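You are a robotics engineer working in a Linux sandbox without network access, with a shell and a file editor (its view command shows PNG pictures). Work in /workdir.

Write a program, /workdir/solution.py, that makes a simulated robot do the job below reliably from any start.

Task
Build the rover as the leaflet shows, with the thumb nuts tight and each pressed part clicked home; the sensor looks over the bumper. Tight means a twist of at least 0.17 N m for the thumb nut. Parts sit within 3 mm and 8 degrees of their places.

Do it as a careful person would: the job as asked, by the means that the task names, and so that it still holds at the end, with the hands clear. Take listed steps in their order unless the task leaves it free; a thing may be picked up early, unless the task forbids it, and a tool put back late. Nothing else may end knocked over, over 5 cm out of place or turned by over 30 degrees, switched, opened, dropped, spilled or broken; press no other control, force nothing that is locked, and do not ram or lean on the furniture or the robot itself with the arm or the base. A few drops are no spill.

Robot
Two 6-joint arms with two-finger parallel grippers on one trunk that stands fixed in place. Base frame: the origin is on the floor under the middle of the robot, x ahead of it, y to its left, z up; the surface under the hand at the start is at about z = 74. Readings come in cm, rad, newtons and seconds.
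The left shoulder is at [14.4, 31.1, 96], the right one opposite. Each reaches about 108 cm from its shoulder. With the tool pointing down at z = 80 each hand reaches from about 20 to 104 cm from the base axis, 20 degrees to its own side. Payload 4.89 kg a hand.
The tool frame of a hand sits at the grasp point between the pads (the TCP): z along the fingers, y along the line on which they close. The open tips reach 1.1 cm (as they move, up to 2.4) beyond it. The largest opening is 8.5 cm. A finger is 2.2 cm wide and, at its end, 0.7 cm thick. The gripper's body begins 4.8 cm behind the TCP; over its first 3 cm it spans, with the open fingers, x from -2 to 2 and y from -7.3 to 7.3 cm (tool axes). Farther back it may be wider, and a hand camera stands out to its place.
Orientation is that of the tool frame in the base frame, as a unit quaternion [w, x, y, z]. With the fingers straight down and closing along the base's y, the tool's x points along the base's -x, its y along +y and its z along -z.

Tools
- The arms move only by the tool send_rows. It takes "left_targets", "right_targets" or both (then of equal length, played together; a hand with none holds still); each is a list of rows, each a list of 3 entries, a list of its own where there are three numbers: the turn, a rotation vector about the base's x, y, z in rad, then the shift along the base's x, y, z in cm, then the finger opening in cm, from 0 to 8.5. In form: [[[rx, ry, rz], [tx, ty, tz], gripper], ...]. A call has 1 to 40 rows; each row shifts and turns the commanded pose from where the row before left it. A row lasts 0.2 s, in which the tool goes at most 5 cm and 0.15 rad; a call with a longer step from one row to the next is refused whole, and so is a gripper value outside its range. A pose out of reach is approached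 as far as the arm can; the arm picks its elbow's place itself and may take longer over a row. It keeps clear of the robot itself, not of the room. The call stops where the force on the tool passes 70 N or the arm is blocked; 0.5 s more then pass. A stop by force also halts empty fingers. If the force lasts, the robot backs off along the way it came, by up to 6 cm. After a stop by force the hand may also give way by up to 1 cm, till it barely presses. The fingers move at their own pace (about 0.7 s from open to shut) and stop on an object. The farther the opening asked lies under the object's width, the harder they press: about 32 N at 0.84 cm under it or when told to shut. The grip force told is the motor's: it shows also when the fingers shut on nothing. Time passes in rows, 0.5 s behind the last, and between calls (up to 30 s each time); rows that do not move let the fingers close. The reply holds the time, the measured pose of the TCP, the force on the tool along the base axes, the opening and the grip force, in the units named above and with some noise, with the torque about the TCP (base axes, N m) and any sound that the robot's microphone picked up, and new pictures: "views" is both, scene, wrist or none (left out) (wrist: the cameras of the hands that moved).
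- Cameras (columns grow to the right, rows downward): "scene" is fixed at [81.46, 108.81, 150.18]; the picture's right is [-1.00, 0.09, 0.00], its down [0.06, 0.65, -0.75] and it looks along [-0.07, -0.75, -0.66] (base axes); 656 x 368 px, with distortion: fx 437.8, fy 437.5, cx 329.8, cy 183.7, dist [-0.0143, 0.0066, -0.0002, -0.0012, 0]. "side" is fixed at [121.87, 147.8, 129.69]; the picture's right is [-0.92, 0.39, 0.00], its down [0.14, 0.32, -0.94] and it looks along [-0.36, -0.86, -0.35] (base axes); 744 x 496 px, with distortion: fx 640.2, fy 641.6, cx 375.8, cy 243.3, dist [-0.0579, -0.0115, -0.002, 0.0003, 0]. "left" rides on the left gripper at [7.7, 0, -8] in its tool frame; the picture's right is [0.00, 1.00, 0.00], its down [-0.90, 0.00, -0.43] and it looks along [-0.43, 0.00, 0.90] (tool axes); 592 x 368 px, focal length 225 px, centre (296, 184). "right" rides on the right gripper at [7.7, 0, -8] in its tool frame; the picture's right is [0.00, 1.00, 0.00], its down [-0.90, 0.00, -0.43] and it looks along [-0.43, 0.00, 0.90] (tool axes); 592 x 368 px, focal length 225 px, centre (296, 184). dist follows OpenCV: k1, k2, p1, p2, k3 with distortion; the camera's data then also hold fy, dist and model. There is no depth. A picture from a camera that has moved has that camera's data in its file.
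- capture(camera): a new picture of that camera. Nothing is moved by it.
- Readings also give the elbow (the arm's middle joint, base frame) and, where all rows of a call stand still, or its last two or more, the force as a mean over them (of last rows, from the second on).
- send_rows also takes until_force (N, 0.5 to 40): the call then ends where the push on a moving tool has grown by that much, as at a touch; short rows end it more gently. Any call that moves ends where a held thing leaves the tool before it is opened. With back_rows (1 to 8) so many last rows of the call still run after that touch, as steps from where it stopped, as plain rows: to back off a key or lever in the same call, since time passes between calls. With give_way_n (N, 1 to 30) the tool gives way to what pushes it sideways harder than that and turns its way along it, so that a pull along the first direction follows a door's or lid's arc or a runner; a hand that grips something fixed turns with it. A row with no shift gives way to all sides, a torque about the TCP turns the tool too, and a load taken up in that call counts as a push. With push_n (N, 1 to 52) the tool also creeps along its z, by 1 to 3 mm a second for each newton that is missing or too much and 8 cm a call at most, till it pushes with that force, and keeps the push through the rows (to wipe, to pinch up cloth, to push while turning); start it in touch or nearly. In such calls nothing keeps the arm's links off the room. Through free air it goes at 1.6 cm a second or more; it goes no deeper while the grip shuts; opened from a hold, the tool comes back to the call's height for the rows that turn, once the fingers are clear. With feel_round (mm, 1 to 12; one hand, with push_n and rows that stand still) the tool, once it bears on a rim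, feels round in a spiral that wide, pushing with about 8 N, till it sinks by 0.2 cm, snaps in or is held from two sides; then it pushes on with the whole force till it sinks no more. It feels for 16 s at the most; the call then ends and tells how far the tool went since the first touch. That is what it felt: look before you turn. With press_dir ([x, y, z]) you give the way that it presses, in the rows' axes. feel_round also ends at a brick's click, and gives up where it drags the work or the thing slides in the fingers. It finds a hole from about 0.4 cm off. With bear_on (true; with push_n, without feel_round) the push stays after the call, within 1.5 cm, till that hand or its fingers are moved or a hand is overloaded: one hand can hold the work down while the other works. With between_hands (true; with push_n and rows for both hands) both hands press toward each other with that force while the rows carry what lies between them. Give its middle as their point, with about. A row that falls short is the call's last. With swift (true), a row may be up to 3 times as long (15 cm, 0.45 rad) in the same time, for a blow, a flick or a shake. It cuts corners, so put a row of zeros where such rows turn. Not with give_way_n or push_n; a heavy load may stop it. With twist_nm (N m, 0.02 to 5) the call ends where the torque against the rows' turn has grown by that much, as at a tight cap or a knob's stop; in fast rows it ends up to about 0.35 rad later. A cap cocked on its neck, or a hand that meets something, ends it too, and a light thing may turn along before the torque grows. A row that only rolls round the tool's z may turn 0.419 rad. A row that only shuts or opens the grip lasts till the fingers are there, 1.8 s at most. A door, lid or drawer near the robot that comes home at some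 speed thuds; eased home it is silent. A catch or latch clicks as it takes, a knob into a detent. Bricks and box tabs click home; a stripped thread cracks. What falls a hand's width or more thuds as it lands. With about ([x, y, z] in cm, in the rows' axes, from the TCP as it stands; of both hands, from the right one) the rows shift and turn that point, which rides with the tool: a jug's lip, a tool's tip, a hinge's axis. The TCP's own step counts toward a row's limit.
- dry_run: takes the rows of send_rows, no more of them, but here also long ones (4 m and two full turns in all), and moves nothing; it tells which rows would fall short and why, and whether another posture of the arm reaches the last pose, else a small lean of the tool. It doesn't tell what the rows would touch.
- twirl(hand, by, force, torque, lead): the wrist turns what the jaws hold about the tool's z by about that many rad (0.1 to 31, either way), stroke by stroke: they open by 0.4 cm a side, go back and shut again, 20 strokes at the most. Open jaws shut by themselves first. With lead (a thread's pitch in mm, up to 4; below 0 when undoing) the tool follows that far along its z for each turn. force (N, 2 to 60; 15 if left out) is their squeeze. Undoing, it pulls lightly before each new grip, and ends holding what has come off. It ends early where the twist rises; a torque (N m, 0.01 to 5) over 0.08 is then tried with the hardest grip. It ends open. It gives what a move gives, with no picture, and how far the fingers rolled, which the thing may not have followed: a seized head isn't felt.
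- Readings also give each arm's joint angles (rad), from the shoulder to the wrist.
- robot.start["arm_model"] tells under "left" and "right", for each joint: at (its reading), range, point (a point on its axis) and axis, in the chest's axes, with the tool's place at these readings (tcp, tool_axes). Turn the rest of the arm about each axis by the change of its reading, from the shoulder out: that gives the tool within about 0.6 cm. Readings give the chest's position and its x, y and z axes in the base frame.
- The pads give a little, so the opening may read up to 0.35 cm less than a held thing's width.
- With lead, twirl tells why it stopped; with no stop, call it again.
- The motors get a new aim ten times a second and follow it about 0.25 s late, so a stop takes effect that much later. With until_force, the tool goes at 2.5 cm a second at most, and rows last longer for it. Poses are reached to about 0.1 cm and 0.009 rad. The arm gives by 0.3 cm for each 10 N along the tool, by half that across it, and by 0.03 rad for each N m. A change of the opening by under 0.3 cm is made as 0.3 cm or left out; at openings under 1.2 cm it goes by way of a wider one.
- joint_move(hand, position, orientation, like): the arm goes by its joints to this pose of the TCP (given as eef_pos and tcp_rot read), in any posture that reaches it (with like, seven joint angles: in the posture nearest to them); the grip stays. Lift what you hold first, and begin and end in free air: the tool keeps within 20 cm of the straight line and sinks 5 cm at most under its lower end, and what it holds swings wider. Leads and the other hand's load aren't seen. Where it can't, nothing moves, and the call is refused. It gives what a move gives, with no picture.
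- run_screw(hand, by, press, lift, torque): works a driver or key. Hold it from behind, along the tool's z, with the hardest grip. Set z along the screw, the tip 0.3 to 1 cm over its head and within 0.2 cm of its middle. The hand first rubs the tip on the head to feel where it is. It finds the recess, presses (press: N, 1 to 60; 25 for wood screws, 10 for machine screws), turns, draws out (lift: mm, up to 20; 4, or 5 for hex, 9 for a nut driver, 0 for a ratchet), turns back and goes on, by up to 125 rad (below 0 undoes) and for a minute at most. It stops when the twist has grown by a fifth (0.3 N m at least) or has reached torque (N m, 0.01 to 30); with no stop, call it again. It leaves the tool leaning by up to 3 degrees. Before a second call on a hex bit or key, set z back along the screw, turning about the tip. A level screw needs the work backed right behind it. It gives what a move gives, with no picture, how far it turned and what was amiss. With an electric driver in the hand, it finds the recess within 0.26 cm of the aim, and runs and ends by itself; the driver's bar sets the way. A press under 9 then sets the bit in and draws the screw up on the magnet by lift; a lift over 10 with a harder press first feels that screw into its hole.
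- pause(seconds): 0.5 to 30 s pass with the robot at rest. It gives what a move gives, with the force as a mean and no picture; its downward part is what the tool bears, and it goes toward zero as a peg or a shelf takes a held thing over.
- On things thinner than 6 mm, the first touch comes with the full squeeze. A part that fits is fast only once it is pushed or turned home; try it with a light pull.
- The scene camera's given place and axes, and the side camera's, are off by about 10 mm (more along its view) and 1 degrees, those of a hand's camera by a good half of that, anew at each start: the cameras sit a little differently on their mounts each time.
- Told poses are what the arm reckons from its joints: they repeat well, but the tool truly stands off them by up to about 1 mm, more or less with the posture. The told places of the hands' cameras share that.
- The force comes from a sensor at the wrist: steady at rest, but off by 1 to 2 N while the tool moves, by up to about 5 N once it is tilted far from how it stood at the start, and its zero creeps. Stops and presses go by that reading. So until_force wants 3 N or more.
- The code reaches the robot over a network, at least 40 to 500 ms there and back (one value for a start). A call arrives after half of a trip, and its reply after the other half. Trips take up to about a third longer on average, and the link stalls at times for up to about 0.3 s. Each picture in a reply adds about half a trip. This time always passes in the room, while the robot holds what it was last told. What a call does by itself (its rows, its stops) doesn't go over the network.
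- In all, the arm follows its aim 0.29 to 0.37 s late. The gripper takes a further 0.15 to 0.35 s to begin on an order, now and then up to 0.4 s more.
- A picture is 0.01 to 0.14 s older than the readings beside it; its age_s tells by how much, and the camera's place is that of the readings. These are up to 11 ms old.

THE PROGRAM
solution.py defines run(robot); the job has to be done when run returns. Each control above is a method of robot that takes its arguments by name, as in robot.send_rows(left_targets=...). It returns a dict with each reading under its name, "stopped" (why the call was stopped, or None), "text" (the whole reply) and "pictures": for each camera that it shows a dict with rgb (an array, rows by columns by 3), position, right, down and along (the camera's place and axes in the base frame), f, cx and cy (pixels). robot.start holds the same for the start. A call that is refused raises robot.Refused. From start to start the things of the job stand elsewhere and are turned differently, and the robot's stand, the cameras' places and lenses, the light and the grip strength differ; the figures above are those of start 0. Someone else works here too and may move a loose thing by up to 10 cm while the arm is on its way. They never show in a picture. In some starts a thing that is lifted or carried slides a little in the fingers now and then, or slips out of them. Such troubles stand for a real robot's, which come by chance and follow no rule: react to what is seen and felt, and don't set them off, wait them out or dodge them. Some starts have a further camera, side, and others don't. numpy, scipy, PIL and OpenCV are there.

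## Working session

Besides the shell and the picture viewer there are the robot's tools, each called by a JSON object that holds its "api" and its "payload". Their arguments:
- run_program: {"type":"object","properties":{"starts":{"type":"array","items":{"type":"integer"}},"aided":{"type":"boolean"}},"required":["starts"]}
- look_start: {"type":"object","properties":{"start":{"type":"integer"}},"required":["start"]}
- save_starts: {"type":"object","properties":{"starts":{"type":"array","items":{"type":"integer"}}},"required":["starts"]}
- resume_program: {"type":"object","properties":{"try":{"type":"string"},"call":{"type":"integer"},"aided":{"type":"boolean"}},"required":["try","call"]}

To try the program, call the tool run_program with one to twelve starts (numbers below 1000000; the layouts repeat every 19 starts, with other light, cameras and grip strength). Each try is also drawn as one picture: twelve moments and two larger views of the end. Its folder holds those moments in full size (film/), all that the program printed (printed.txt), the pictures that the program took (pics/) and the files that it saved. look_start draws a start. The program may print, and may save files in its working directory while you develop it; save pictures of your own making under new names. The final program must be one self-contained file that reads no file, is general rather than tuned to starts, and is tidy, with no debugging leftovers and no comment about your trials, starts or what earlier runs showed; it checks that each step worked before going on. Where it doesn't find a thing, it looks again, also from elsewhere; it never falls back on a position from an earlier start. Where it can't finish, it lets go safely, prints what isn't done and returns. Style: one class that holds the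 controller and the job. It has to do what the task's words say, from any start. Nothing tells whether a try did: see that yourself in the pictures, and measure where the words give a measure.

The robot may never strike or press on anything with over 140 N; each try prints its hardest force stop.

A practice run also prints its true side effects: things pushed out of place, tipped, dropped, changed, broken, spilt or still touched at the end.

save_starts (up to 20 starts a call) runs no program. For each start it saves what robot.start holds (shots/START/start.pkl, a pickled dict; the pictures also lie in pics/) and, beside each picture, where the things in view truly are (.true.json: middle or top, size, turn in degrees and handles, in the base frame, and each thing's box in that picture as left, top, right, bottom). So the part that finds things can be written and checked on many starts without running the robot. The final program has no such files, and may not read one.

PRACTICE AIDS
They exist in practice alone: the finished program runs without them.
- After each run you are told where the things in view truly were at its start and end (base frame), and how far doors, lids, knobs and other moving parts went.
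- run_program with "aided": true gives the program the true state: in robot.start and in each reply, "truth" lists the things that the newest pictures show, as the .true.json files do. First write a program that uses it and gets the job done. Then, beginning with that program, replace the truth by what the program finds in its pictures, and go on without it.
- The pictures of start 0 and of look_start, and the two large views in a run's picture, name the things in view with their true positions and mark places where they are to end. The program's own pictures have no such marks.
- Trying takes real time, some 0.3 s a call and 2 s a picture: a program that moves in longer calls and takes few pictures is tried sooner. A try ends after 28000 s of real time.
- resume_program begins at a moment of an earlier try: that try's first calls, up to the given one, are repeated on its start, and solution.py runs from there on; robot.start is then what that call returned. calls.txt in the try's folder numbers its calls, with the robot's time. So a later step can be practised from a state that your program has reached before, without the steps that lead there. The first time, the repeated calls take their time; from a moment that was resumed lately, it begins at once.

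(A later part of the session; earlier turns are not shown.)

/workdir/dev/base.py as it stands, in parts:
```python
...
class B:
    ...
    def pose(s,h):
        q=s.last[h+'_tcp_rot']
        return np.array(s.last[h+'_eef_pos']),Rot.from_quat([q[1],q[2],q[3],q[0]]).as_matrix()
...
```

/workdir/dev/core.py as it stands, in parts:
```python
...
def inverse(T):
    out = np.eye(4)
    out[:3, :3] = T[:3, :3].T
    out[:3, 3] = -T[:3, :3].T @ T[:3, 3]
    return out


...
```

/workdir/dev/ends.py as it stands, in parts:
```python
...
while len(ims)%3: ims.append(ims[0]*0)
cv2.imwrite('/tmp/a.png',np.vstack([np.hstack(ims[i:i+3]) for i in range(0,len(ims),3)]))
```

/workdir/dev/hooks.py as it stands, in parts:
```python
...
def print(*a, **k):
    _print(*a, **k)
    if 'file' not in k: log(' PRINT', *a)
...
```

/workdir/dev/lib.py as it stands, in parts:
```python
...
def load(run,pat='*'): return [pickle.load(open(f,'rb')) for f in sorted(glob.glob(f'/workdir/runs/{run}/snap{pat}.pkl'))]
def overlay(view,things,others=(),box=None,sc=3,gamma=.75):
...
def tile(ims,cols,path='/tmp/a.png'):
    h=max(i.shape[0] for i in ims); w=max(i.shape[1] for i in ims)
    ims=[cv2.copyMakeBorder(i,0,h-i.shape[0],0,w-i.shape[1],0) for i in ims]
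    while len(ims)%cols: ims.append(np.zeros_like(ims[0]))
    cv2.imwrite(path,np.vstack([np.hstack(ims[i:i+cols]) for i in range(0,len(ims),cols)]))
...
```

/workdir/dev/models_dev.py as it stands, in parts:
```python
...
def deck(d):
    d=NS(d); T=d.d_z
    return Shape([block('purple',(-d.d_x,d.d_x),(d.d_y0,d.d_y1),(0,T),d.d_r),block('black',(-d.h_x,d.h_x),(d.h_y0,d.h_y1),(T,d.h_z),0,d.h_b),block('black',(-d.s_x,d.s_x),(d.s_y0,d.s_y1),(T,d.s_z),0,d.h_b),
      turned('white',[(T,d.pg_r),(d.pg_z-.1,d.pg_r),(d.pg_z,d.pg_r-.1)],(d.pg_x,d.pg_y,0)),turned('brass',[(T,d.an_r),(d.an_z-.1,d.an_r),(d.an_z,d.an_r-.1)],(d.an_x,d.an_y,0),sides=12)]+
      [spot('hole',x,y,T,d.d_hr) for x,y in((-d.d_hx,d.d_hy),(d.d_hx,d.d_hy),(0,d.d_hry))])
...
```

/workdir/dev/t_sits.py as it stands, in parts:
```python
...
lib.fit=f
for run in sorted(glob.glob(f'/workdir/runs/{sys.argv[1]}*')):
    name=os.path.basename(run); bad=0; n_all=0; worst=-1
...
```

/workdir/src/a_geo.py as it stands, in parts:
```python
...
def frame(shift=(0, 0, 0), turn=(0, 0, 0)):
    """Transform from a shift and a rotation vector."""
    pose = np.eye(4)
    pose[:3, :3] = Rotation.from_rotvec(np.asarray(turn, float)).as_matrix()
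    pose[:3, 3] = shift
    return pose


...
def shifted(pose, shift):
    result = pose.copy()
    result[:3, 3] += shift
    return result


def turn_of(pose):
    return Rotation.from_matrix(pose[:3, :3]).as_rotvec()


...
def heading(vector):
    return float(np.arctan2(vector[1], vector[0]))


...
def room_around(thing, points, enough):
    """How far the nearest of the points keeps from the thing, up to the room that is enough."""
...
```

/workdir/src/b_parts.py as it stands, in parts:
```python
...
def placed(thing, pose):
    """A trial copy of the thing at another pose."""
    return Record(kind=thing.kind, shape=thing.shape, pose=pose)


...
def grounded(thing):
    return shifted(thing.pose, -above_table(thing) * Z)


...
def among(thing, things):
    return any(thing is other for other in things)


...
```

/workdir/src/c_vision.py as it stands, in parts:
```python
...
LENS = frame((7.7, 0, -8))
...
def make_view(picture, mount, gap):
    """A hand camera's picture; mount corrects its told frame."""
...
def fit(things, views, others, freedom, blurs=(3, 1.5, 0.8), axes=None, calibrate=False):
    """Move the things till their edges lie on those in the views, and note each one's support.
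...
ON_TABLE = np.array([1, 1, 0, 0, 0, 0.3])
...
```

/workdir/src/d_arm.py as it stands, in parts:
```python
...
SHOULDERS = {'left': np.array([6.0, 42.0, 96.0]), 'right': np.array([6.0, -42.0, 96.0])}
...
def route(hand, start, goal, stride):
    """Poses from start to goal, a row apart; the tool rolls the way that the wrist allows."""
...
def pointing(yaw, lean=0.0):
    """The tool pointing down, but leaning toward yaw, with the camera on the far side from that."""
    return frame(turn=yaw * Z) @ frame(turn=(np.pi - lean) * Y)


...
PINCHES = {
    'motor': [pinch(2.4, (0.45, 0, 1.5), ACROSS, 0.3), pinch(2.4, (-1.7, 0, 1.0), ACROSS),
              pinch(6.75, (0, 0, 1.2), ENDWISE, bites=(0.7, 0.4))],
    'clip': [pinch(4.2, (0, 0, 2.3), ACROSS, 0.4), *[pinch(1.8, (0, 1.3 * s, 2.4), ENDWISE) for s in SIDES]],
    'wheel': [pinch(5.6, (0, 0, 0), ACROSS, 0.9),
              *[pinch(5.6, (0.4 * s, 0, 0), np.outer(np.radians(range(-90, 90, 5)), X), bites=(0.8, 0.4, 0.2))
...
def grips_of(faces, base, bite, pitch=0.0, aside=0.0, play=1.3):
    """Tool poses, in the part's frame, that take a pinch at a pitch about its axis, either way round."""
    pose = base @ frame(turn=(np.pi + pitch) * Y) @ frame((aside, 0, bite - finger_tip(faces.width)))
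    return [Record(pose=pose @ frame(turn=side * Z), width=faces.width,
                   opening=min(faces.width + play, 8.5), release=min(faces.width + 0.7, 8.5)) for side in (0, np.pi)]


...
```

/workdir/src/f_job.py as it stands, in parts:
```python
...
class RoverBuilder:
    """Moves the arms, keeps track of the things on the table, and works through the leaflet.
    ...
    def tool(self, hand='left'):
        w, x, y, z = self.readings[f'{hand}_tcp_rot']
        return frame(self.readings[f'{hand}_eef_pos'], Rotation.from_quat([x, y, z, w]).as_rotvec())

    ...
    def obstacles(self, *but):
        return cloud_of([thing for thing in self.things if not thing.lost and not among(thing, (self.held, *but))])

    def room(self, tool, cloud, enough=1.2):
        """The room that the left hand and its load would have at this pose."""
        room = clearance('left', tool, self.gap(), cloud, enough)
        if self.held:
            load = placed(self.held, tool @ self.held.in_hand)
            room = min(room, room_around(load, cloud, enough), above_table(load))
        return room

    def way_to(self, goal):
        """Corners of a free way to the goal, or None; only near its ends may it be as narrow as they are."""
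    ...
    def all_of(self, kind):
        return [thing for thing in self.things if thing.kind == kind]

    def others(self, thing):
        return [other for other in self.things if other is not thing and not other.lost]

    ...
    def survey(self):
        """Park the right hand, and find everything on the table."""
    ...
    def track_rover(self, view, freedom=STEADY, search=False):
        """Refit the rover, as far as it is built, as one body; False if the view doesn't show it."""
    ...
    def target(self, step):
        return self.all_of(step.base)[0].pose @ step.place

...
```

View /workdir/runs/040_start256/film.png

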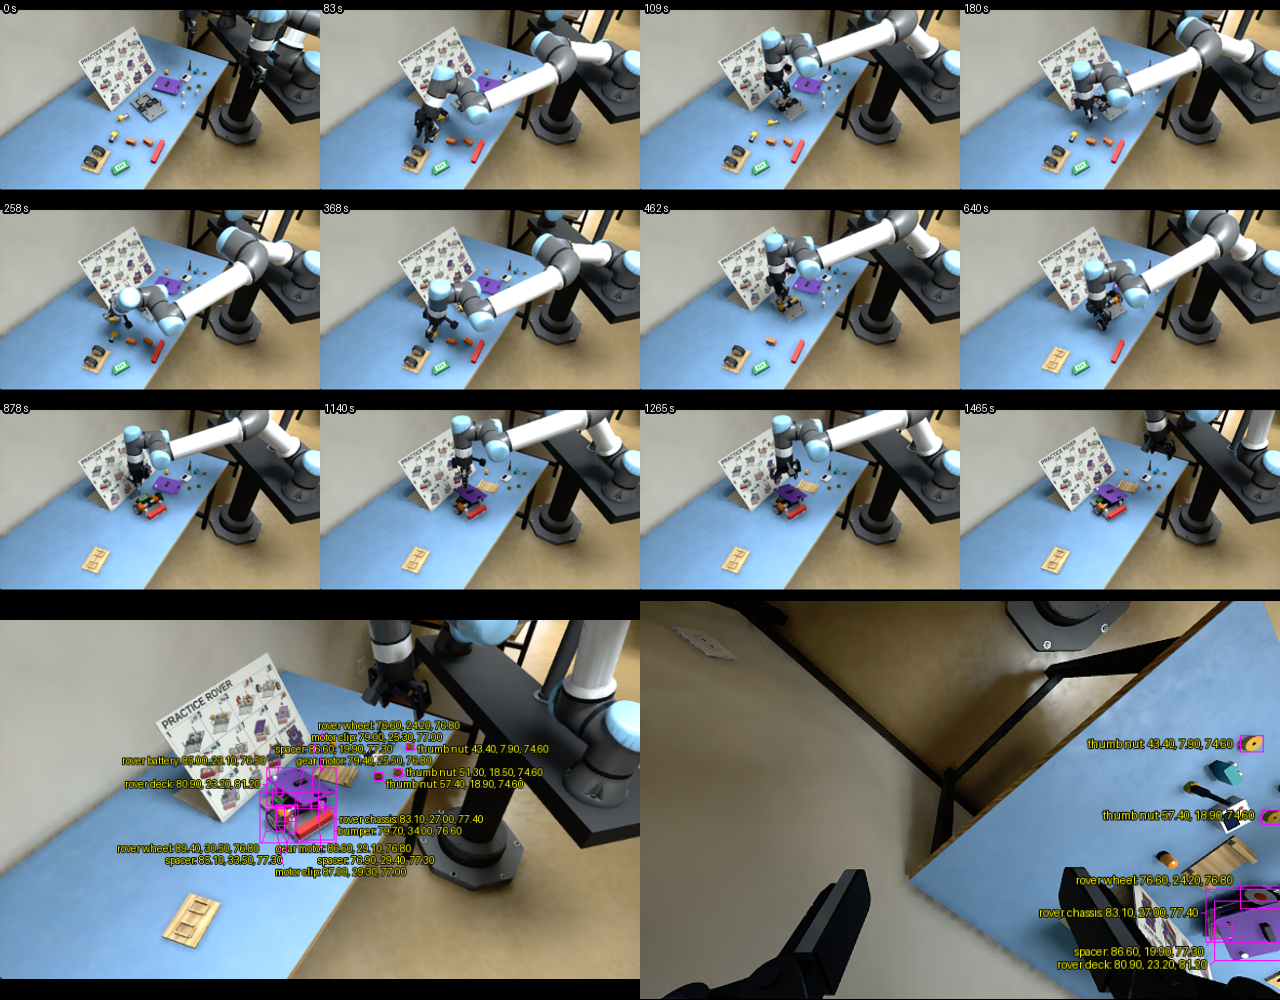

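View /workdir/runs/040_start257/film.png

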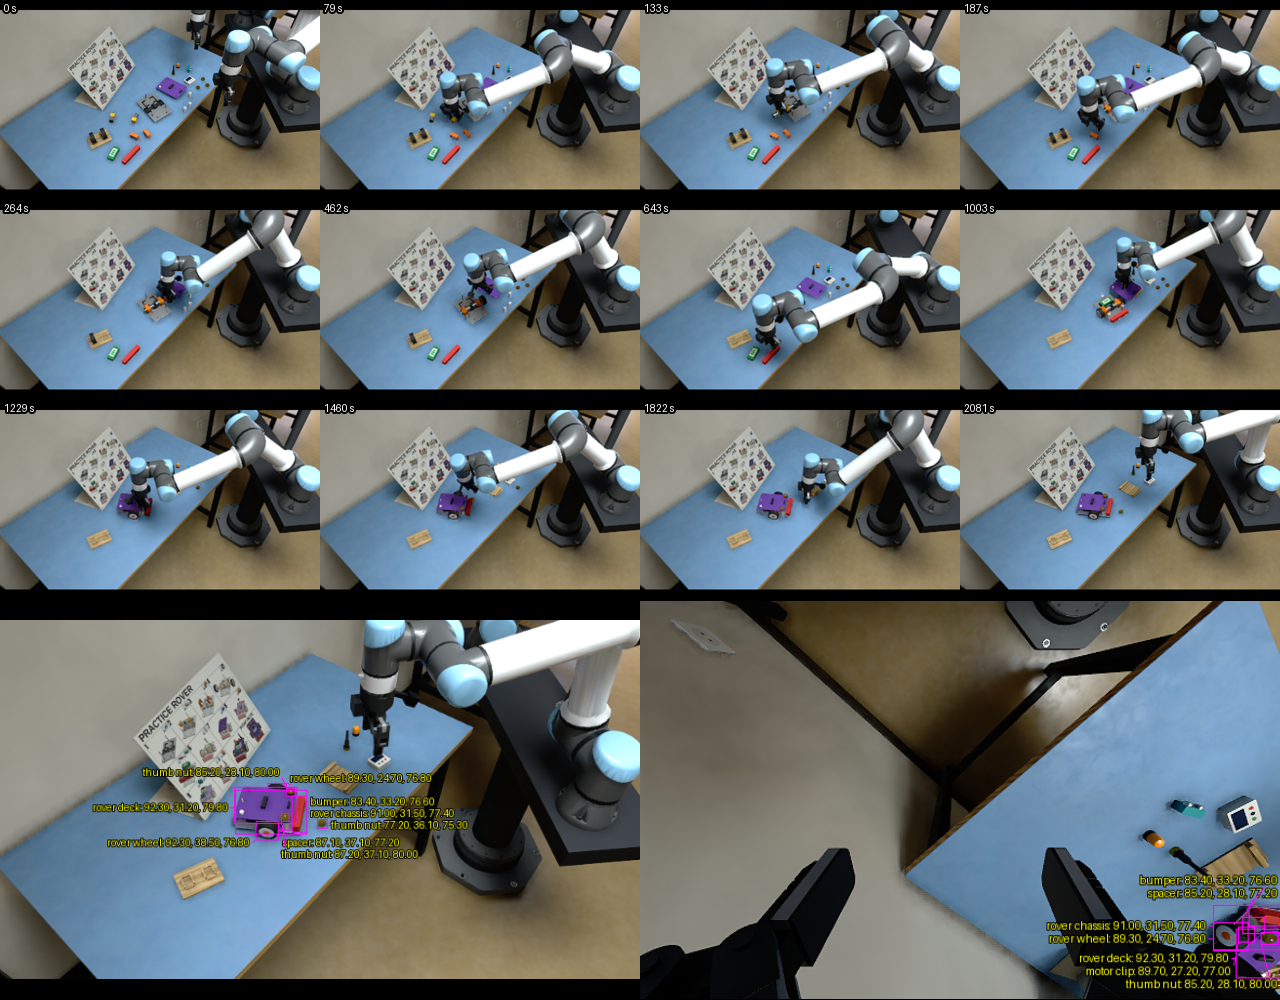

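```bash
cd /workdir && cat > dev/pics.py <<'E'
# pics.py RUN first last [cols] [scale]: tile of a final build's hand pictures
import sys,glob,json,cv2,numpy as np,os
run=glob.glob(f'/workdir/runs/{sys.argv[1]}*')[0]
fs=sorted(f for f in glob.glob(run+'/pics/*_left.png'))
ns=[int(os.path.basename(f)[:3]) for f in fs]
caps=[l.split() for l in open(run+'/calls.txt') if 'capture' in l]
info=dict(zip(ns[-len(caps):],caps))
if len(sys.argv)<3:
    for n,c in info.items():
        j=json.load(open(f'{run}/pics/{n:03d}_left.json')); print(f"{n}:#{c[0]}@{c[1]} {np.round(j['position']).astype(int).tolist()}",end='; ')
    sys.exit()
want=[n for n in ns if int(sys.argv[2])<=n<=int(sys.argv[3])] if ',' not in sys.argv[2] else [int(x) for x in sys.argv[2].split(',') if x]
cols=int(sys.argv[4]) if len(sys.argv)>4 else 4; sc=float(sys.argv[5]) if len(sys.argv)>5 else .66
ims=[]
for n in want:
    im=cv2.resize(cv2.imread(f'{run}/pics/{n:03d}_left.png'),None,fx=sc,fy=sc,interpolation=cv2.INTER_AREA if sc<1 else cv2.INTER_CUBIC)
    cv2.putText(im,f'{n} #{info[n][0]} {info[n][1]}s',(4,14),0,.5,(0,255,255),1); ims.append(im)
while len(ims)%cols: ims.append(np.zeros_like(ims[0]))
cv2.imwrite('/tmp/a.png',np.vstack([np.hstack(ims[i:i+cols]) for i in range(0,len(ims),cols)]))
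E
python3 dev/pics.py 040_start256 | tr ';' '\n' | tail -75 | tr '\n' ';'; echo; echo;  python3 dev/pics.py 040_start257 | tr ';' '\n' | tail -175 | tr '\n' ';'
```

```text
 438:#396@806.2 [82, 40, 94]; 443:#401@819.2 [82, 40, 92]; 448:#406@826.8 [55, 26, 91]; 456:#413@837.8 [73, 36, 94]; 464:#421@854.1 [73, 36, 92]; 469:#426@862.2 [57, 31, 91]; 477:#434@875.3 [83, 27, 94]; 484:#440@889.1 [83, 27, 92]; 489:#445@898.6 [65, 8, 91]; 500:#456@918.2 [76, 29, 101]; 503:#458@925.0 [79, 21, 101]; 505:#460@933.4 [82, 34, 101]; 506:#461@934.3 [82, 34, 101]; 508:#463@939.3 [79, 22, 98]; 510:#465@943.7 [81, 31, 98]; 512:#467@946.6 [83, 33, 99]; 514:#469@950.0 [77, 27, 99]; 516:#471@953.2 [80, 19, 99]; 519:#473@974.0 [83, 13, 95]; 521:#475@978.6 [71, 26, 95]; 523:#477@983.0 [88, 32, 95]; 526:#480@1017.0 [91, 29, 92]; 535:#488@1032.6 [76, 29, 101]; 537:#490@1039.0 [79, 21, 101]; 539:#492@1047.2 [82, 34, 101]; 540:#493@1048.0 [82, 34, 101]; 542:#495@1052.9 [79, 22, 98]; 544:#497@1057.3 [81, 31, 98]; 546:#499@1060.1 [81, 31, 99]; 548:#501@1063.5 [74, 25, 99]; 550:#503@1066.9 [78, 17, 99]; 553:#505@1082.8 [83, 13, 96]; 555:#507@1087.2 [71, 26, 96]; 557:#509@1091.5 [88, 32, 96]; 560:#512@1125.1 [91, 29, 92]; 569:#520@1140.2 [76, 29, 101]; 571:#522@1145.4 [79, 21, 101]; 573:#524@1152.7 [82, 34, 101]; 574:#525@1153.6 [82, 34, 101]; 576:#527@1158.4 [79, 22, 98]; 578:#529@1162.6 [81, 31, 98]; 580:#531@1165.6 [81, 31, 99]; 582:#533@1168.9 [74, 25, 99]; 584:#535@1172.3 [78, 17, 99]; 586:#537@1192.9 [83, 13, 96]; 588:#539@1197.2 [71, 26, 96]; 591:#541@1201.6 [88, 32, 96]; 594:#544@1235.4 [91, 29, 92]; 602:#552@1250.6 [76, 29, 101]; 604:#554@1257.0 [79, 21, 101]; 607:#556@1265.3 [82, 34, 101]; 608:#557@1266.2 [82, 34, 101]; 611:#560@1272.1 [79, 23, 98]; 613:#562@1276.5 [81, 31, 98]; 615:#564@1279.2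 [81, 31, 99]; 617:#566@1282.6 [74, 25, 99]; 619:#568@1285.9 [78, 17, 99]; 621:#570@1303.9 [83, 13, 96]; 623:#572@1308.2 [71, 26, 96]; 625:#574@1312.6 [88, 32, 96]; 629:#577@1346.3 [91, 28, 92]; 637:#585@1361.5 [76, 29, 101]; 639:#587@1366.5 [79, 21, 101]; 641:#589@1373.4 [82, 34, 101]; 642:#590@1374.3 [82, 34, 101]; 644:#592@1379.2 [79, 22, 98]; 646:#594@1383.5 [81, 31, 98]; 648:#596@1386.1 [81, 31, 99]; 650:#598@1389.5 [74, 25, 99]; 652:#600@1392.9 [77, 17, 99]; 654:#602@1413.5 [83, 13, 96]; 657:#604@1417.7 [70, 26, 96]; 659:#606@1422.0 [88, 32, 96]; 662:#609@1452.8 [91, 28, 92]; 

 130:#108@215.5 [70, 26, 92]; 136:#113@223.5 [95, 44, 85]; 141:#118@230.3 [97, 45, 84]; 144:#120@234.5 [78, 44, 85]; 151:#127@246.6 [81, 44, 90]; 161:#136@260.5 [66, 24, 90]; 167:#141@272.0 [68, 25, 90]; 169:#143@274.2 [71, 26, 96]; 172:#145@278.4 [72, 34, 96]; 177:#150@286.9 [74, 34, 101]; 178:#151@287.6 [74, 34, 101]; 180:#153@290.6 [71, 26, 96]; 183:#155@294.8 [72, 34, 96]; 186:#158@298.3 [74, 36, 99]; 188:#160@301.5 [67, 30, 99]; 190:#162@304.7 [71, 22, 99]; 194:#165@323.2 [77, 18, 91]; 198:#169@329.5 [64, 31, 91]; 202:#173@335.8 [81, 38, 91]; 207:#177@358.2 [68, 25, 90]; 214:#184@367.5 [67, 24, 90]; 220:#189@378.3 [69, 25, 90]; 222:#191@380.5 [72, 26, 96]; 224:#193@384.7 [73, 35, 96]; 230:#198@393.1 [75, 34, 101]; 231:#199@393.8 [75, 34, 101]; 233:#201@396.7 [72, 26, 96]; 235:#203@401.0 [73, 35, 96]; 238:#206@404.6 [75, 37, 99]; 240:#208@407.9 [68, 31, 99]; 242:#210@411.1 [72, 23, 99]; 246:#213@430.5 [78, 19, 91]; 250:#217@436.9 [65, 31, 91]; 254:#221@443.2 [82, 38, 91]; 260:#226@469.2 [69, 25, 90]; 263:#229@474.8 [62, 44, 99]; 266:#232@479.1 [56, 37, 99]; 268:#234@482.3 [61, 30, 99]; 272:#237@491.1 [67, 26, 90]; 276:#241@497.4 [53, 38, 90]; 280:#245@503.7 [69, 46, 90]; 283:#248@515.3 [69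, 25, 90]; 291:#255@524.6 [68, 25, 90]; 296:#260@536.1 [70, 26, 91]; 306:#269@555.1 [75, 38, 91]; 309:#272@570.3 [98, 46, 83]; 315:#277@577.3 [101, 47, 83]; 317:#279@582.1 [78, 53, 85]; 324:#286@595.5 [82, 50, 90]; 331:#293@606.0 [83, 34, 90]; 337:#298@617.8 [82, 34, 90]; 344:#305@635.6 [82, 42, 91]; 350:#310@644.1 [89, 55, 90]; 357:#317@655.2 [72, 36, 88]; 366:#326@671.2 [72, 36, 91]; 372:#331@679.4 [91, 65, 84]; 377:#336@685.9 [93, 64, 83]; 379:#338@690.1 [84, 56, 85]; 386:#345@702.0 [85, 53, 89]; 396:#354@715.3 [81, 36, 87]; 401:#359@723.8 [81, 36, 91]; 406:#364@732.2 [53, 34, 91]; 417:#375@749.5 [75, 34, 101]; 420:#377@753.2 [67, 43, 99]; 422:#379@756.4 [61, 36, 99]; 424:#381@759.7 [66, 29, 99]; 427:#384@768.2 [66, 24, 90]; 431:#388@774.5 [52, 36, 90]; 435:#392@781.2 [69, 43, 90]; 439:#395@795.8 [60, 27, 91]; 447:#403@808.9 [80, 46, 94]; 452:#408@821.6 [79, 46, 92]; 457:#413@829.5 [51, 27, 91]; 465:#420@840.6 [72, 41, 94]; 470:#425@852.9 [72, 41, 92]; 475:#430@860.8 [56, 35, 91]; 483:#438@872.9 [82, 33, 94]; 489:#443@885.7 [82, 33, 92]; 494:#448@894.0 [64, 13, 91]; 505:#459@912.0 [75, 34, 101]; 506:#460@912.7 [75, 34, 101]; 508:#462@915.8 [79, 28, 98]; 510:#464@920.6 [80, 37, 98]; 512:#466@923.8 [76, 33, 99]; 514:#468@927.0 [69, 28, 99]; 516:#470@930.2 [73, 19, 99]; 520:#473@950.3 [75, 12, 90]; 524:#477@956.7 [63, 26, 90]; 528:#481@962.9 [80, 31, 90]; 531:#484@987.3 [68, 18, 91]; 536:#489@994.2 [68, 18, 89]; 541:#493@1007.4 [81, 21, 89]; 548:#500@1019.9 [86, 21, 99]; 550:#502@1023.0 [79, 16, 99]; 552:#504@1026.2 [82, 7, 99]; 555:#507@1043.1 [87, 3, 89]; 559:#511@1049.8 [76, 17, 89]; 564:#515@1056.5 [93, 21, 89]; 567:#518@1077.7 [82, 20, 90]; 575:#526@1090.5 [77, 28, 92]; 577:#528@1093.5 [75, 34, 101]; 579:#530@1099.1 [79, 27, 101]; 582:#533@1106.0 [91, 24, 93]; 588:#538@1115.0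 [91, 24, 95]; 591:#541@1121.7 [39, 19, 89]; 598:#548@1134.5 [80, 36, 92]; 610:#560@1153.7 [80, 37, 95]; 638:#586@1334.3 [83, 30, 95]; 641:#589@1340.4 [41, 14, 89]; 644:#592@1345.1 [59, 20, 99]; 646:#594@1348.2 [51, 17, 99]; 648:#596@1351.4 [52, 8, 99]; 651:#599@1368.5 [56, 3, 89]; 655:#603@1374.7 [48, 19, 89]; 660:#607@1381.1 [66, 20, 89]; 663:#610@1396.5 [41, 14, 89]; 673:#620@1415.0 [84, 32, 101]; 674:#621@1415.9 [84, 32, 101]; 676:#623@1418.7 [81, 24, 99]; 678:#625@1422.7 [82, 33, 99]; 680:#627@1425.2 [85, 35, 99]; 682:#629@1428.3 [78, 29, 99]; 684:#631@1431.4 [82, 21, 99]; 687:#634@1438.7 [83, 15, 89]; 691:#638@1445.3 [70, 28, 89]; 695:#642@1452.2 [87, 35, 89]; 701:#647@1467.4 [77, 20, 89]; 709:#655@1479.7 [78, 29, 92]; 714:#660@1487.5 [78, 29, 95]; 744:#688@1668.8 [81, 22, 95]; 747:#691@1674.7 [46, 22, 89]; 752:#696@1681.3 [46, 22, 88]; 754:#698@1714.4 [46, 22, 93]; 761:#705@1727.3 [83, 32, 101]; 764:#707@1731.1 [60, 30, 99]; 766:#709@1734.1 [53, 25, 99]; 768:#711@1737.4 [56, 16, 99]; 771:#714@1746.8 [63, 9, 89]; 775:#718@1753.3 [52, 24, 89]; 779:#722@1760.1 [70, 27, 89]; 782:#725@1771.8 [53, 20, 89]; 787:#730@1778.3 [53, 20, 87]; 789:#732@1811.5 [53, 20, 92]; 791:#734@1814.8 [65, 28, 89]; 799:#741@1827.6 [83, 32, 101]; 801:#743@1831.6 [73, 36, 99]; 803:#745@1834.8 [67, 30, 99]; 805:#747@1838.0 [71, 22, 99]; 808:#750@1845.7 [76, 18, 89]; 812:#754@1852.3 [63, 31, 89]; 816:#758@1858.9 [80, 37, 89]; 819:#761@1869.5 [66, 29, 89]; 824:#766@1876.1 [66, 29, 88]; 826:#768@1909.2 [66, 29, 93]; 828:#770@1911.9 [69, 34, 90]; 836:#777@1924.4 [83, 32, 101]; 838:#779@1927.9 [76, 42, 99]; 840:#781@1931.1 [70, 35, 99]; 842:#783@1934.2 [74, 28, 99]; 845:#786@1941.5 [80, 24, 89]; 849:#790@1948.1 [66, 36, 89]; 853:#794@1954.7 [82, 44, 89]; 856:#797@1966.0 [69, 35, 89]; 861:#802@1972.6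 [69, 35, 88]; 863:#804@2005.7 [69, 35, 93]; 865:#806@2008.6 [69, 34, 90]; 873:#813@2021.2 [83, 32, 101]; 875:#815@2024.9 [76, 42, 99]; 877:#817@2028.1 [70, 35, 99]; 879:#819@2031.3 [74, 28, 99]; 882:#822@2040.6 [80, 24, 89]; 886:#826@2047.4 [66, 36, 89]; 890:#830@2054.2 [82, 44, 89]; 893:#833@2066.9 [69, 33, 89]; 
```

```bash
cd /workdir && python3 dev/pics.py 040_start256 489,500,503,508,512,516,519,521,523,526,535,560 0 4 && cp /tmp/a.png /tmp/b.png && python3 dev/pics.py 040_start257 494,505,508,512,520,528,531,536,541,548,555,564,567,575,577,579,582,588,598,610 0 4
```

```text
(no output)
```

View /tmp/b.png

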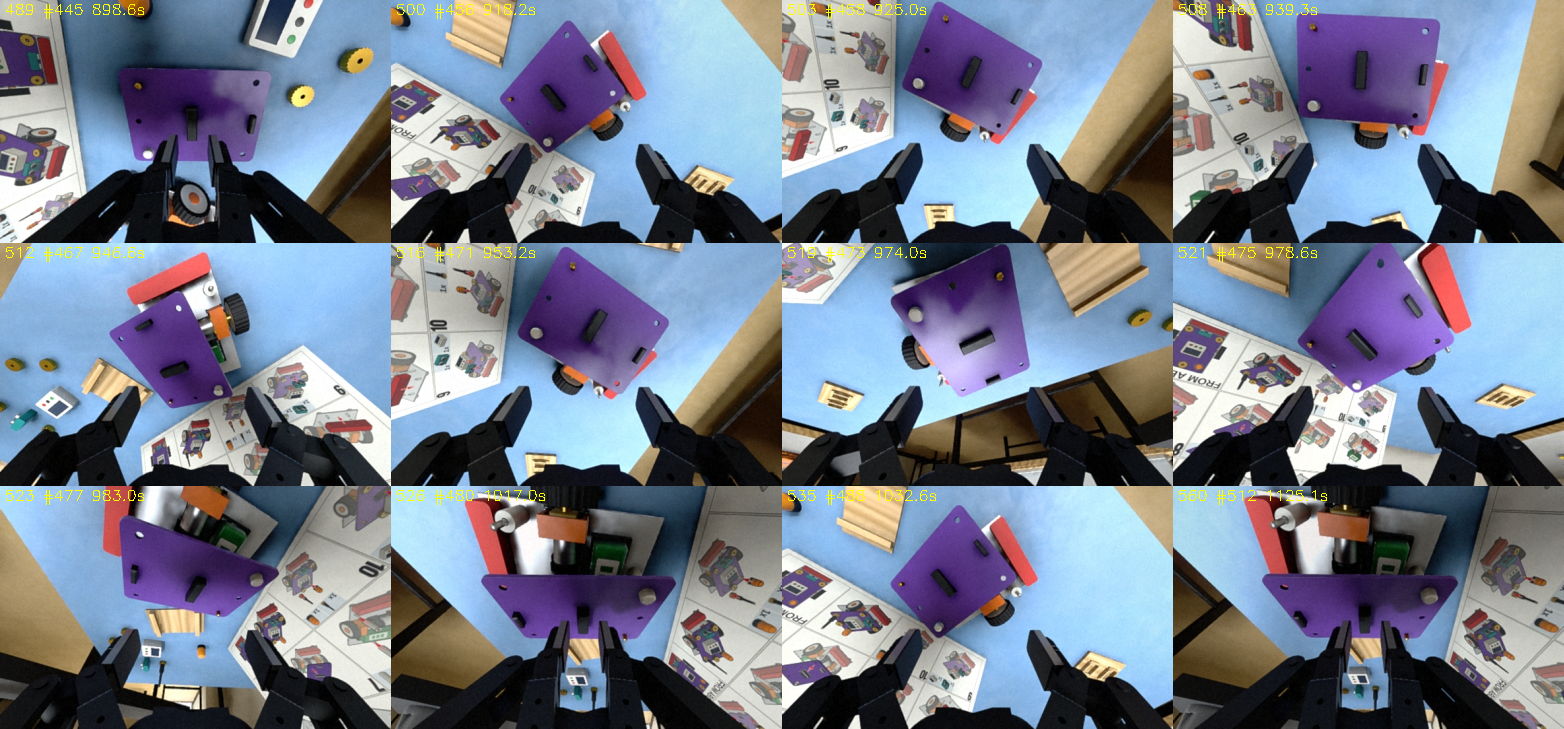

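View /tmp/a.png

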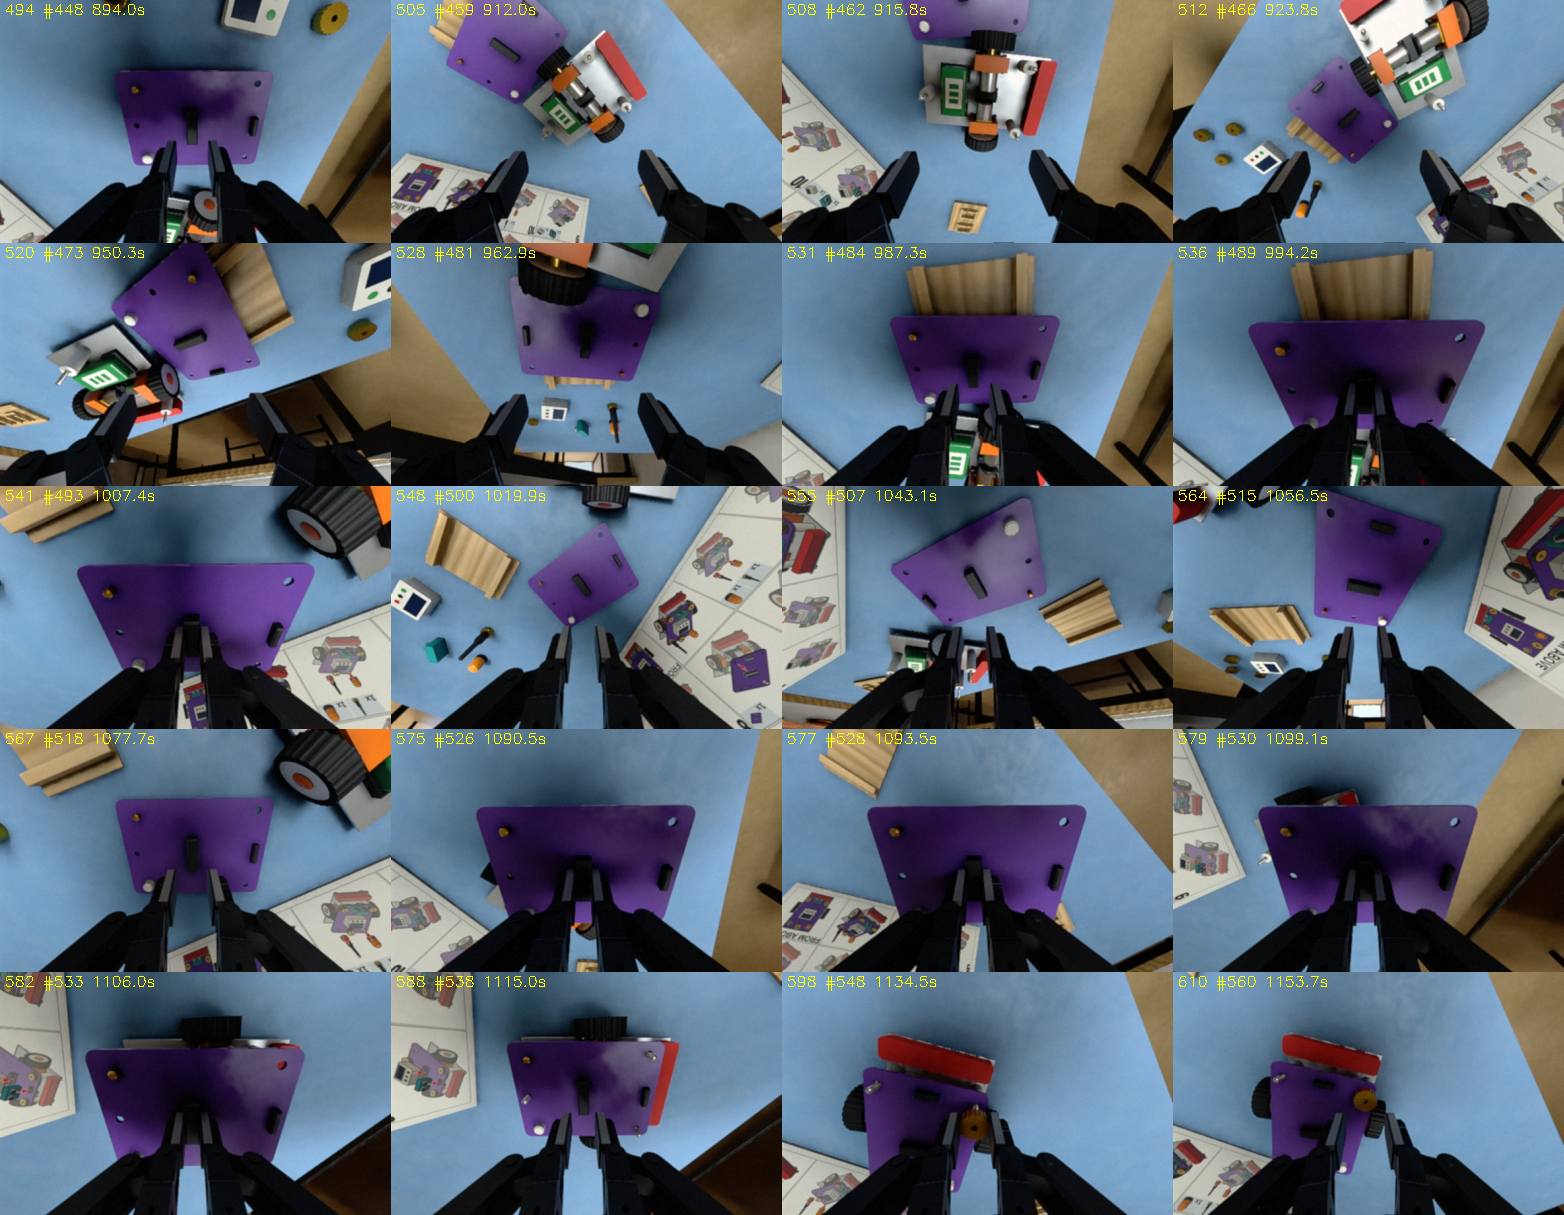

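```bash
cd /workdir && sed -n 516,535p runs/040_start257/calls.txt | tr '\n' ';'; echo; sed -n 476,490p runs/040_start256/calls.txt | tr '\n' ';'; echo; cat > dev/replay.py <<'E'
# offline survey of a final build's run from its saved pictures
import sys,os; sys.path.insert(0,'/workdir/dev'); os.environ['PARTS']='a b c d f'
from lib import *
def picture(run,n):
    p=json.load(open(f'{run}/pics/{n:03d}_left.json')); p['rgb']=np.ascontiguousarray(cv2.imread(f'{run}/pics/{n:03d}_left.png')[...,::-1]); return p
def numbers(run):
    ns=sorted(int(os.path.basename(f)[:3]) for f in glob.glob(run+'/pics/*_left.png'))
    return ns[-sum('capture' in l for l in open(run+'/calls.txt')):]
class Fake:
    class Refused(Exception): pass
    def __init__(s,run):
        s.run=run; s.ns=numbers(run); s.pose={'left':shifted(pointing(0.),[42.8,53.5,105.3]),'right':shifted(pointing(0.),[47,6.3,105.8])}; s.g={'left':8.5,'right':8.5}; s.start=s.read()
    def read(s):
        r={'stopped':None}
        for h,T in s.pose.items():
            x,y,z,w=Rotation.from_matrix(T[:3,:3]).as_quat(); r.update({h+'_eef_pos':T[:3,3].copy(),h+'_tcp_rot':[w,x,y,z],h+'_finger_gap':s.g[h]})
        return r
    def send_rows(s,left_targets=(),right_targets=(),**k):
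        for h,rows in (('left',left_targets),('right',right_targets)):
            for r,t,g in rows:
                T=frame(turn=r)@s.pose[h]; T[:3,3]=s.pose[h][:3,3]+t; s.pose[h]=T; s.g[h]=g
        return s.read()
    def capture(s,camera):
        n=s.ns.pop(0); p=picture(s.run,n); d=np.linalg.norm((s.pose['left']@LENS)[:3,3]-p['position'])
        if d>.5: print('picture',n,'off by',d)
        return {**s.read(),'pictures':{'left':p}}
def surveyed(name):
    run=glob.glob(f'/workdir/runs/{name}*')[0]; f=f'/tmp/survey_{name}.pkl'
    b=RoverBuilder(Fake(run))
    if os.path.exists(f): vars(b).update(pickle.load(open(f,'rb')))
    else:
        b.survey(); pickle.dump({k:v for k,v in vars(b).items() if k!='robot'},open(f,'wb'))
    b.run=run; b.view=lambda n,gap=8.5: make_view(picture(run,n),b.mount,gap)
    return b
def built(b,n):
    for step in b.steps[:n]:
        loose=[p for p in b.all_of(step.kind) if not among(p,b.rover)]
        part=min(loose,key=lambda p:np.linalg.norm(p.pose[:3,3]-SHOULDERS['left'])); part.pose=b.target(step); b.rover.append(part)
    b.steps=b.steps[n:]; b.step=b.steps[0]
    b.step.part=min([p for p in b.all_of(b.step.kind) if not among(p,b.rover)],key=lambda p:np.linalg.norm(p.pose[:3,3]-SHOULDERS['left']))
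if __name__=='__main__':
    b=surveyed(sys.argv[1]); print(b.mount[:3,3],np.degrees(turn_of(b.mount)))
    for t in b.things: print(t.kind,t.pose[:3,3].round(1),round(np.degrees(heading(t.pose[:3,0]))),end='; ')
E
(python3 dev/replay.py 040_start256 > /tmp/r256.txt 2>&1 &); python3 dev/replay.py 040_start257; sleep 3; echo; cat /tmp/r256.txt
```

```text
516 1074.6 s send_rows;517 1077.5 s send_rows;518 1077.7 s capture;519 1079.0 s send_rows;520 1081.3 s send_rows;521 1082.8 s send_rows;522 1084.2 s send_rows;523 1085.6 s send_rows;524 1088.8 s send_rows;525 1090.3 s send_rows;526 1090.5 s capture;527 1093.3 s send_rows;528 1093.5 s capture;529 1098.9 s send_rows;530 1099.1 s capture;531 1104.3 s send_rows;532 1105.8 s send_rows;533 1106.0 s capture;534 1108.0 s send_rows;535 1111.8 s send_rows;
476 982.8 s send_rows;477 983.0 s capture;478 1015.2 s send_rows;479 1016.8 s send_rows;480 1017.0 s capture;481 1018.6 s send_rows;482 1020.5 s send_rows;483 1022.0 s send_rows;484 1024.9 s send_rows;485 1026.8 s send_rows;486 1028.0 s send_rows;487 1032.3 s send_rows;488 1032.6 s capture;489 1038.8 s send_rows;490 1039.0 s capture;
[0.128 0.128 0.106] [0.077 0.59  0.605]
chassis [80.6 32.5 74. ] -148; leaflet [100.2  12.9  74. ] -117; deck [69.  18.6 75.6] -131; rack [110.1  50.4  74. ] 25; bumper [93.8 61.1 74. ] 47; battery [102.4  59.7  74. ] 63; controller [57.2 13.3 74. ] -142; sensor [55.7  2.6 74. ] -107; motor [91.9 40.2 74. ] 65; motor [103.8  37.   74. ] -99; beacon [62.3 -1.5 74. ] -5; clip [92.1 51.2 74. ] 58; clip [85.6 50.3 74. ] 32; antenna [66.2  5.3 74. ] -19; nut [52.9 19.3 74. ] -3; nut [46.7 17.9 74. ] 3; nut [48.2 12.2 74. ] -16; spacer [59.  25.8 74. ] 21; spacer [63.8 36.6 74. ] -5; spacer [60.4 33.4 74. ] -2; wheel [107.4  49.3  77.6] -154; wheel [112.6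  51.4  77.6] 26; riser [69.  18.6 74. ] -131; 
[ 0.108  0.468 -0.395] [ 0.009  0.395 -0.547]
chassis [83.  27.4 74. ] -153; leaflet [87.5 11.6 74. ] -136; deck [69.  14.1 75.6] -126; rack [111.   52.8  74. ] 58; bumper [84.1 55.3 74. ] 54; battery [100.9  59.2  74. ] 19; controller [56.7 10.4 74. ] -139; sensor [48.2  5.3 74. ] -134; motor [97.8 32.4 74. ] 19; motor [102.4  42.4  74. ] -121; beacon [66.7  1.8 74. ] 1; clip [95. 48. 74.] 57; clip [87.4 49.9 74. ] 41; antenna [51.2  1.6 74. ] 7; nut [57.3 18.8 74. ] -25; nut [51.2 18.5 74. ] -2; nut [43.3  8.  74. ] 8; spacer [62.6 24.  74. ] 11; spacer [54.8 24.6 74. ] -4; spacer [64.8 31.9 74. ] -11; wheel [109.2  50.6  77.6] -122; wheel [112.5  55.1  77.6] 58; riser [69.  14.1 74. ] -126; 
```

```bash
cd /workdir && cat > /tmp/t257.py <<'E'
exec(open('/workdir/dev/replay.py').read().split("if __name__")[0])
b=surveyed('040_start257'); built(b,11); deck=b.step.part
def P(T): return f'{T[:3,3].round(2)} yaw {np.degrees(heading(T[:3,0])):.0f} up{T[2,2]:.3f}'
deck.lost=True
print(b.track_rover(b.view(505),ON_TABLE,search=True),P(b.rover[0].pose))
v=b.view(567,2.5); tool=v.tool; print('tool567',P(tool))
grip=grips_of(PINCHES['deck'][0],PINCHES['deck'][0].frames[0],.4)
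best=None
for g in grip:
    deck.pose=grounded(placed(deck,tool@frame(4.5*Z)@inverse(g.pose))); t=placed(deck,deck.pose); fit([t],[v],b.others(deck),ON_TABLE); print(P(t.pose),t.support)
    if best is None or t.support>best[0].support: best=t,g
deck.pose=best[0].pose; g=best[1]; deck.lost=False
ims=[overlay(v,[deck]+b.rover,b.things,sc=1.3)]
start=shifted(deck.pose@g.pose,3*Z); deck.in_hand=inverse(g.pose); b.held=deck; b.aim['left']=start; b.readings['left_finger_gap']=1.2
above=shifted(b.target(b.step)@g.pose,(1.85+.5+1.5)*Z); print('start',P(start),'goal',P(above),'seen',P(b.view(575,1.2).tool))
cs=b.way_to(above); cloud=b.obstacles()
for c in cs: print(' corner',P(c))
for a,c in zip([start]+cs,cs):
    print([round(b.room(p,cloud,5),1) for p in route('left',a,c,1.5)])
    print('load',[round(room_around(placed(deck,p@deck.in_hand),cloud,5),1) for p in route('left',a,c,1.5)])
v=b.view(575,1.2); deck.pose=v.tool@deck.in_hand; ims.append(overlay(v,[deck]+b.rover,b.things,sc=1.3))
v=b.view(579,1.2); deck.pose=v.tool@deck.in_hand; ims.append(overlay(v,[deck]+b.rover,b.things,sc=1.3))
v=b.view(582,1.2); deck.pose=v.tool@deck.in_hand; print(b.track_rover(v,ON_TABLE,search=True),P(b.rover[0].pose)); ims.append(overlay(v,[deck]+b.rover,b.things,sc=1.3))
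tile(ims,2)
E
python3 /tmp/t257.py
```

```text
True [82.35 33.54 74.  ] yaw -147 up1.000
tool567 [85.57 13.16 81.5 ] yaw 120 up-1.000
[85.81 13.39 74.02] yaw -60 up1.000 0.4256699453009041
[85.81 13.39 74.02] yaw 120 up1.000 0.5852700322646706
start [85.55 13.23 80.02] yaw 120 up-1.000 goal [83.42 31.85 85.95] yaw -147 up-1.000 seen [83.54 31.9  84.49] yaw -148 up-1.000
 corner [85.55 13.23 85.  ] yaw 120 up-1.000
 corner [83.42 31.85 85.95] yaw -147 up-1.000
 corner [83.42 31.85 85.95] yaw -147 up-1.000
[np.float64(3.5), np.float64(3.9), np.float64(4.4), np.float64(4.4)]
load [np.float64(3.5), np.float64(3.9), np.float64(4.4), np.float64(4.4)]
[np.float64(2.8), np.float64(1.2), np.float64(1.3), np.float64(1.4), np.float64(1.4), np.float64(1.5), np.float64(1.6), np.float64(1.7), np.float64(1.7), np.float64(1.8), np.float64(1.9), np.float64(1.9), np.float64(2.0)]
load [np.float64(2.8), np.float64(1.2), np.float64(1.3), np.float64(1.4), np.float64(1.4), np.float64(1.5), np.float64(1.6), np.float64(1.7), np.float64(1.7), np.float64(1.8), np.float64(1.9), np.float64(1.9), np.float64(2.0)]
[np.float64(2.0)]
load [np.float64(2.0)]
False [82.35 33.54 74.  ] yaw -147 up1.000
```

View /tmp/a.png

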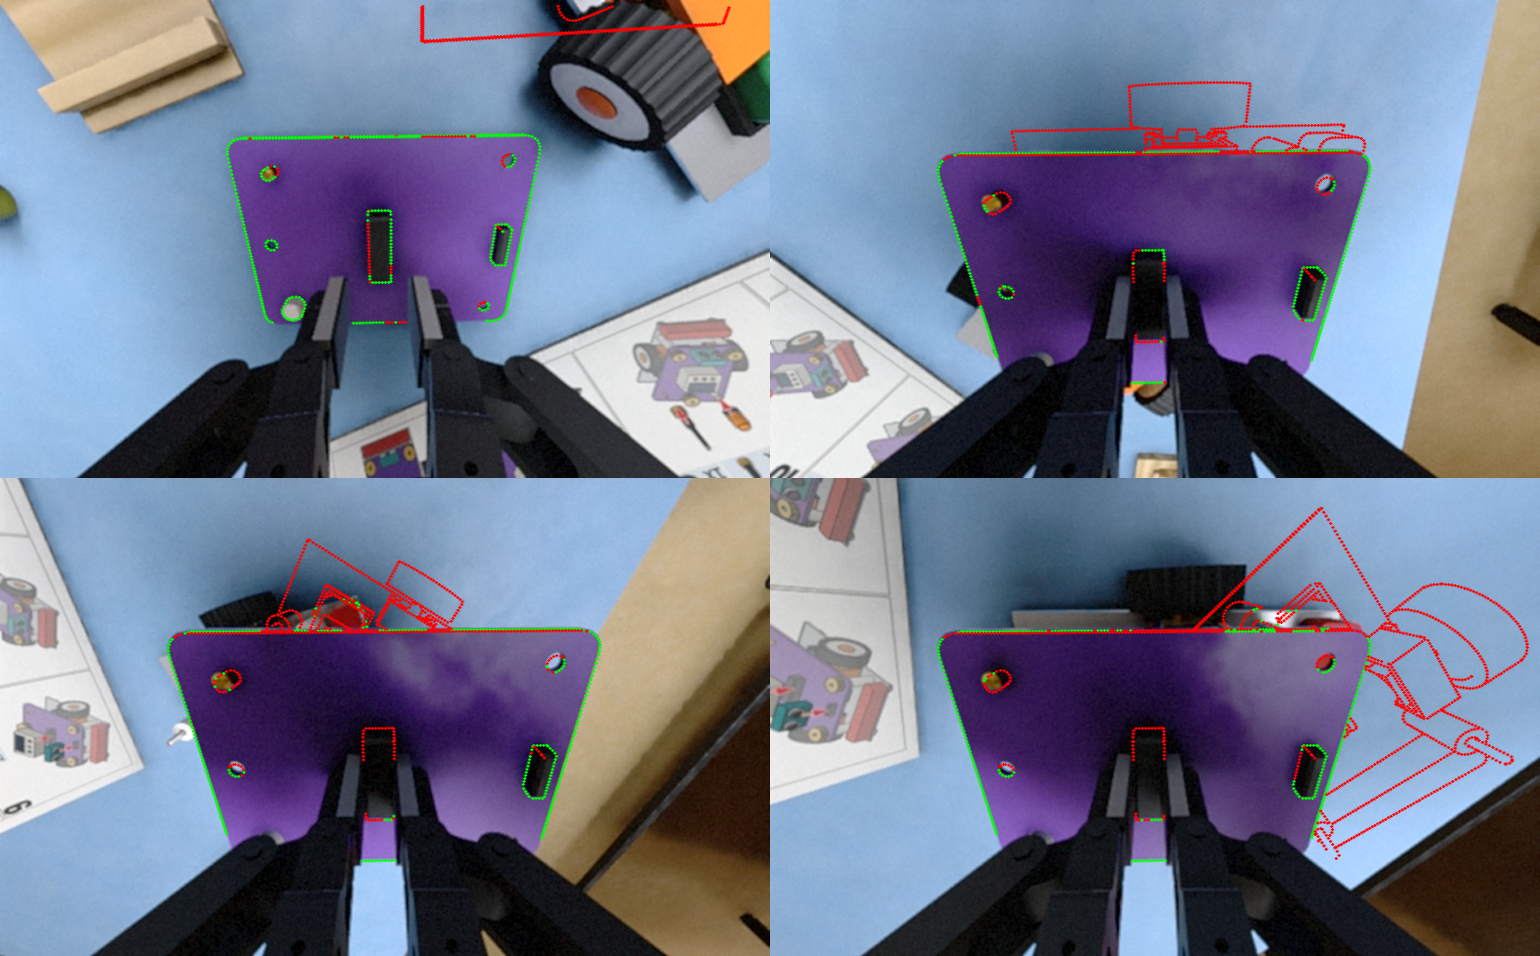

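```bash
cd /workdir && python3 dev/pics.py 040_start257 747,752,754,761,764,771,779,782,787,789,791,801,816,819,824,826,828,853,856,861 0 4; sed -n 689,706p runs/040_start257/calls.txt | tr '\n' ';'; echo;  sed -n 724,742p runs/040_start257/calls.txt | tr '\n' ';'
```

```text
689 1671.7 s send_rows;690 1674.5 s send_rows;691 1674.7 s capture;692 1676.0 s send_rows;693 1678.3 s send_rows;694 1679.7 s send_rows;695 1681.2 s send_rows;696 1681.3 s capture;697 1714.2 s send_rows;698 1714.4 s capture;699 1717.3 s send_rows;700 1718.7 s send_rows;701 1721.5 s send_rows;702 1723.5 s send_rows;703 1724.7 s send_rows;704 1727.2 s send_rows;705 1727.3 s capture;706 1730.9 s send_rows;
724 1771.7 s send_rows;725 1771.8 s capture;726 1773.1 s send_rows;727 1775.3 s send_rows;728 1776.8 s send_rows;729 1778.2 s send_rows;730 1778.3 s capture;731 1811.2 s send_rows;732 1811.5 s capture;733 1814.6 s send_rows;734 1814.8 s capture;735 1817.7 s send_rows;736 1820.6 s send_rows;737 1822.1 s send_rows;738 1823.7 s send_rows;739 1825.5 s send_rows;740 1827.4 s send_rows;741 1827.6 s capture;742 1831.4 s send_rows;
```

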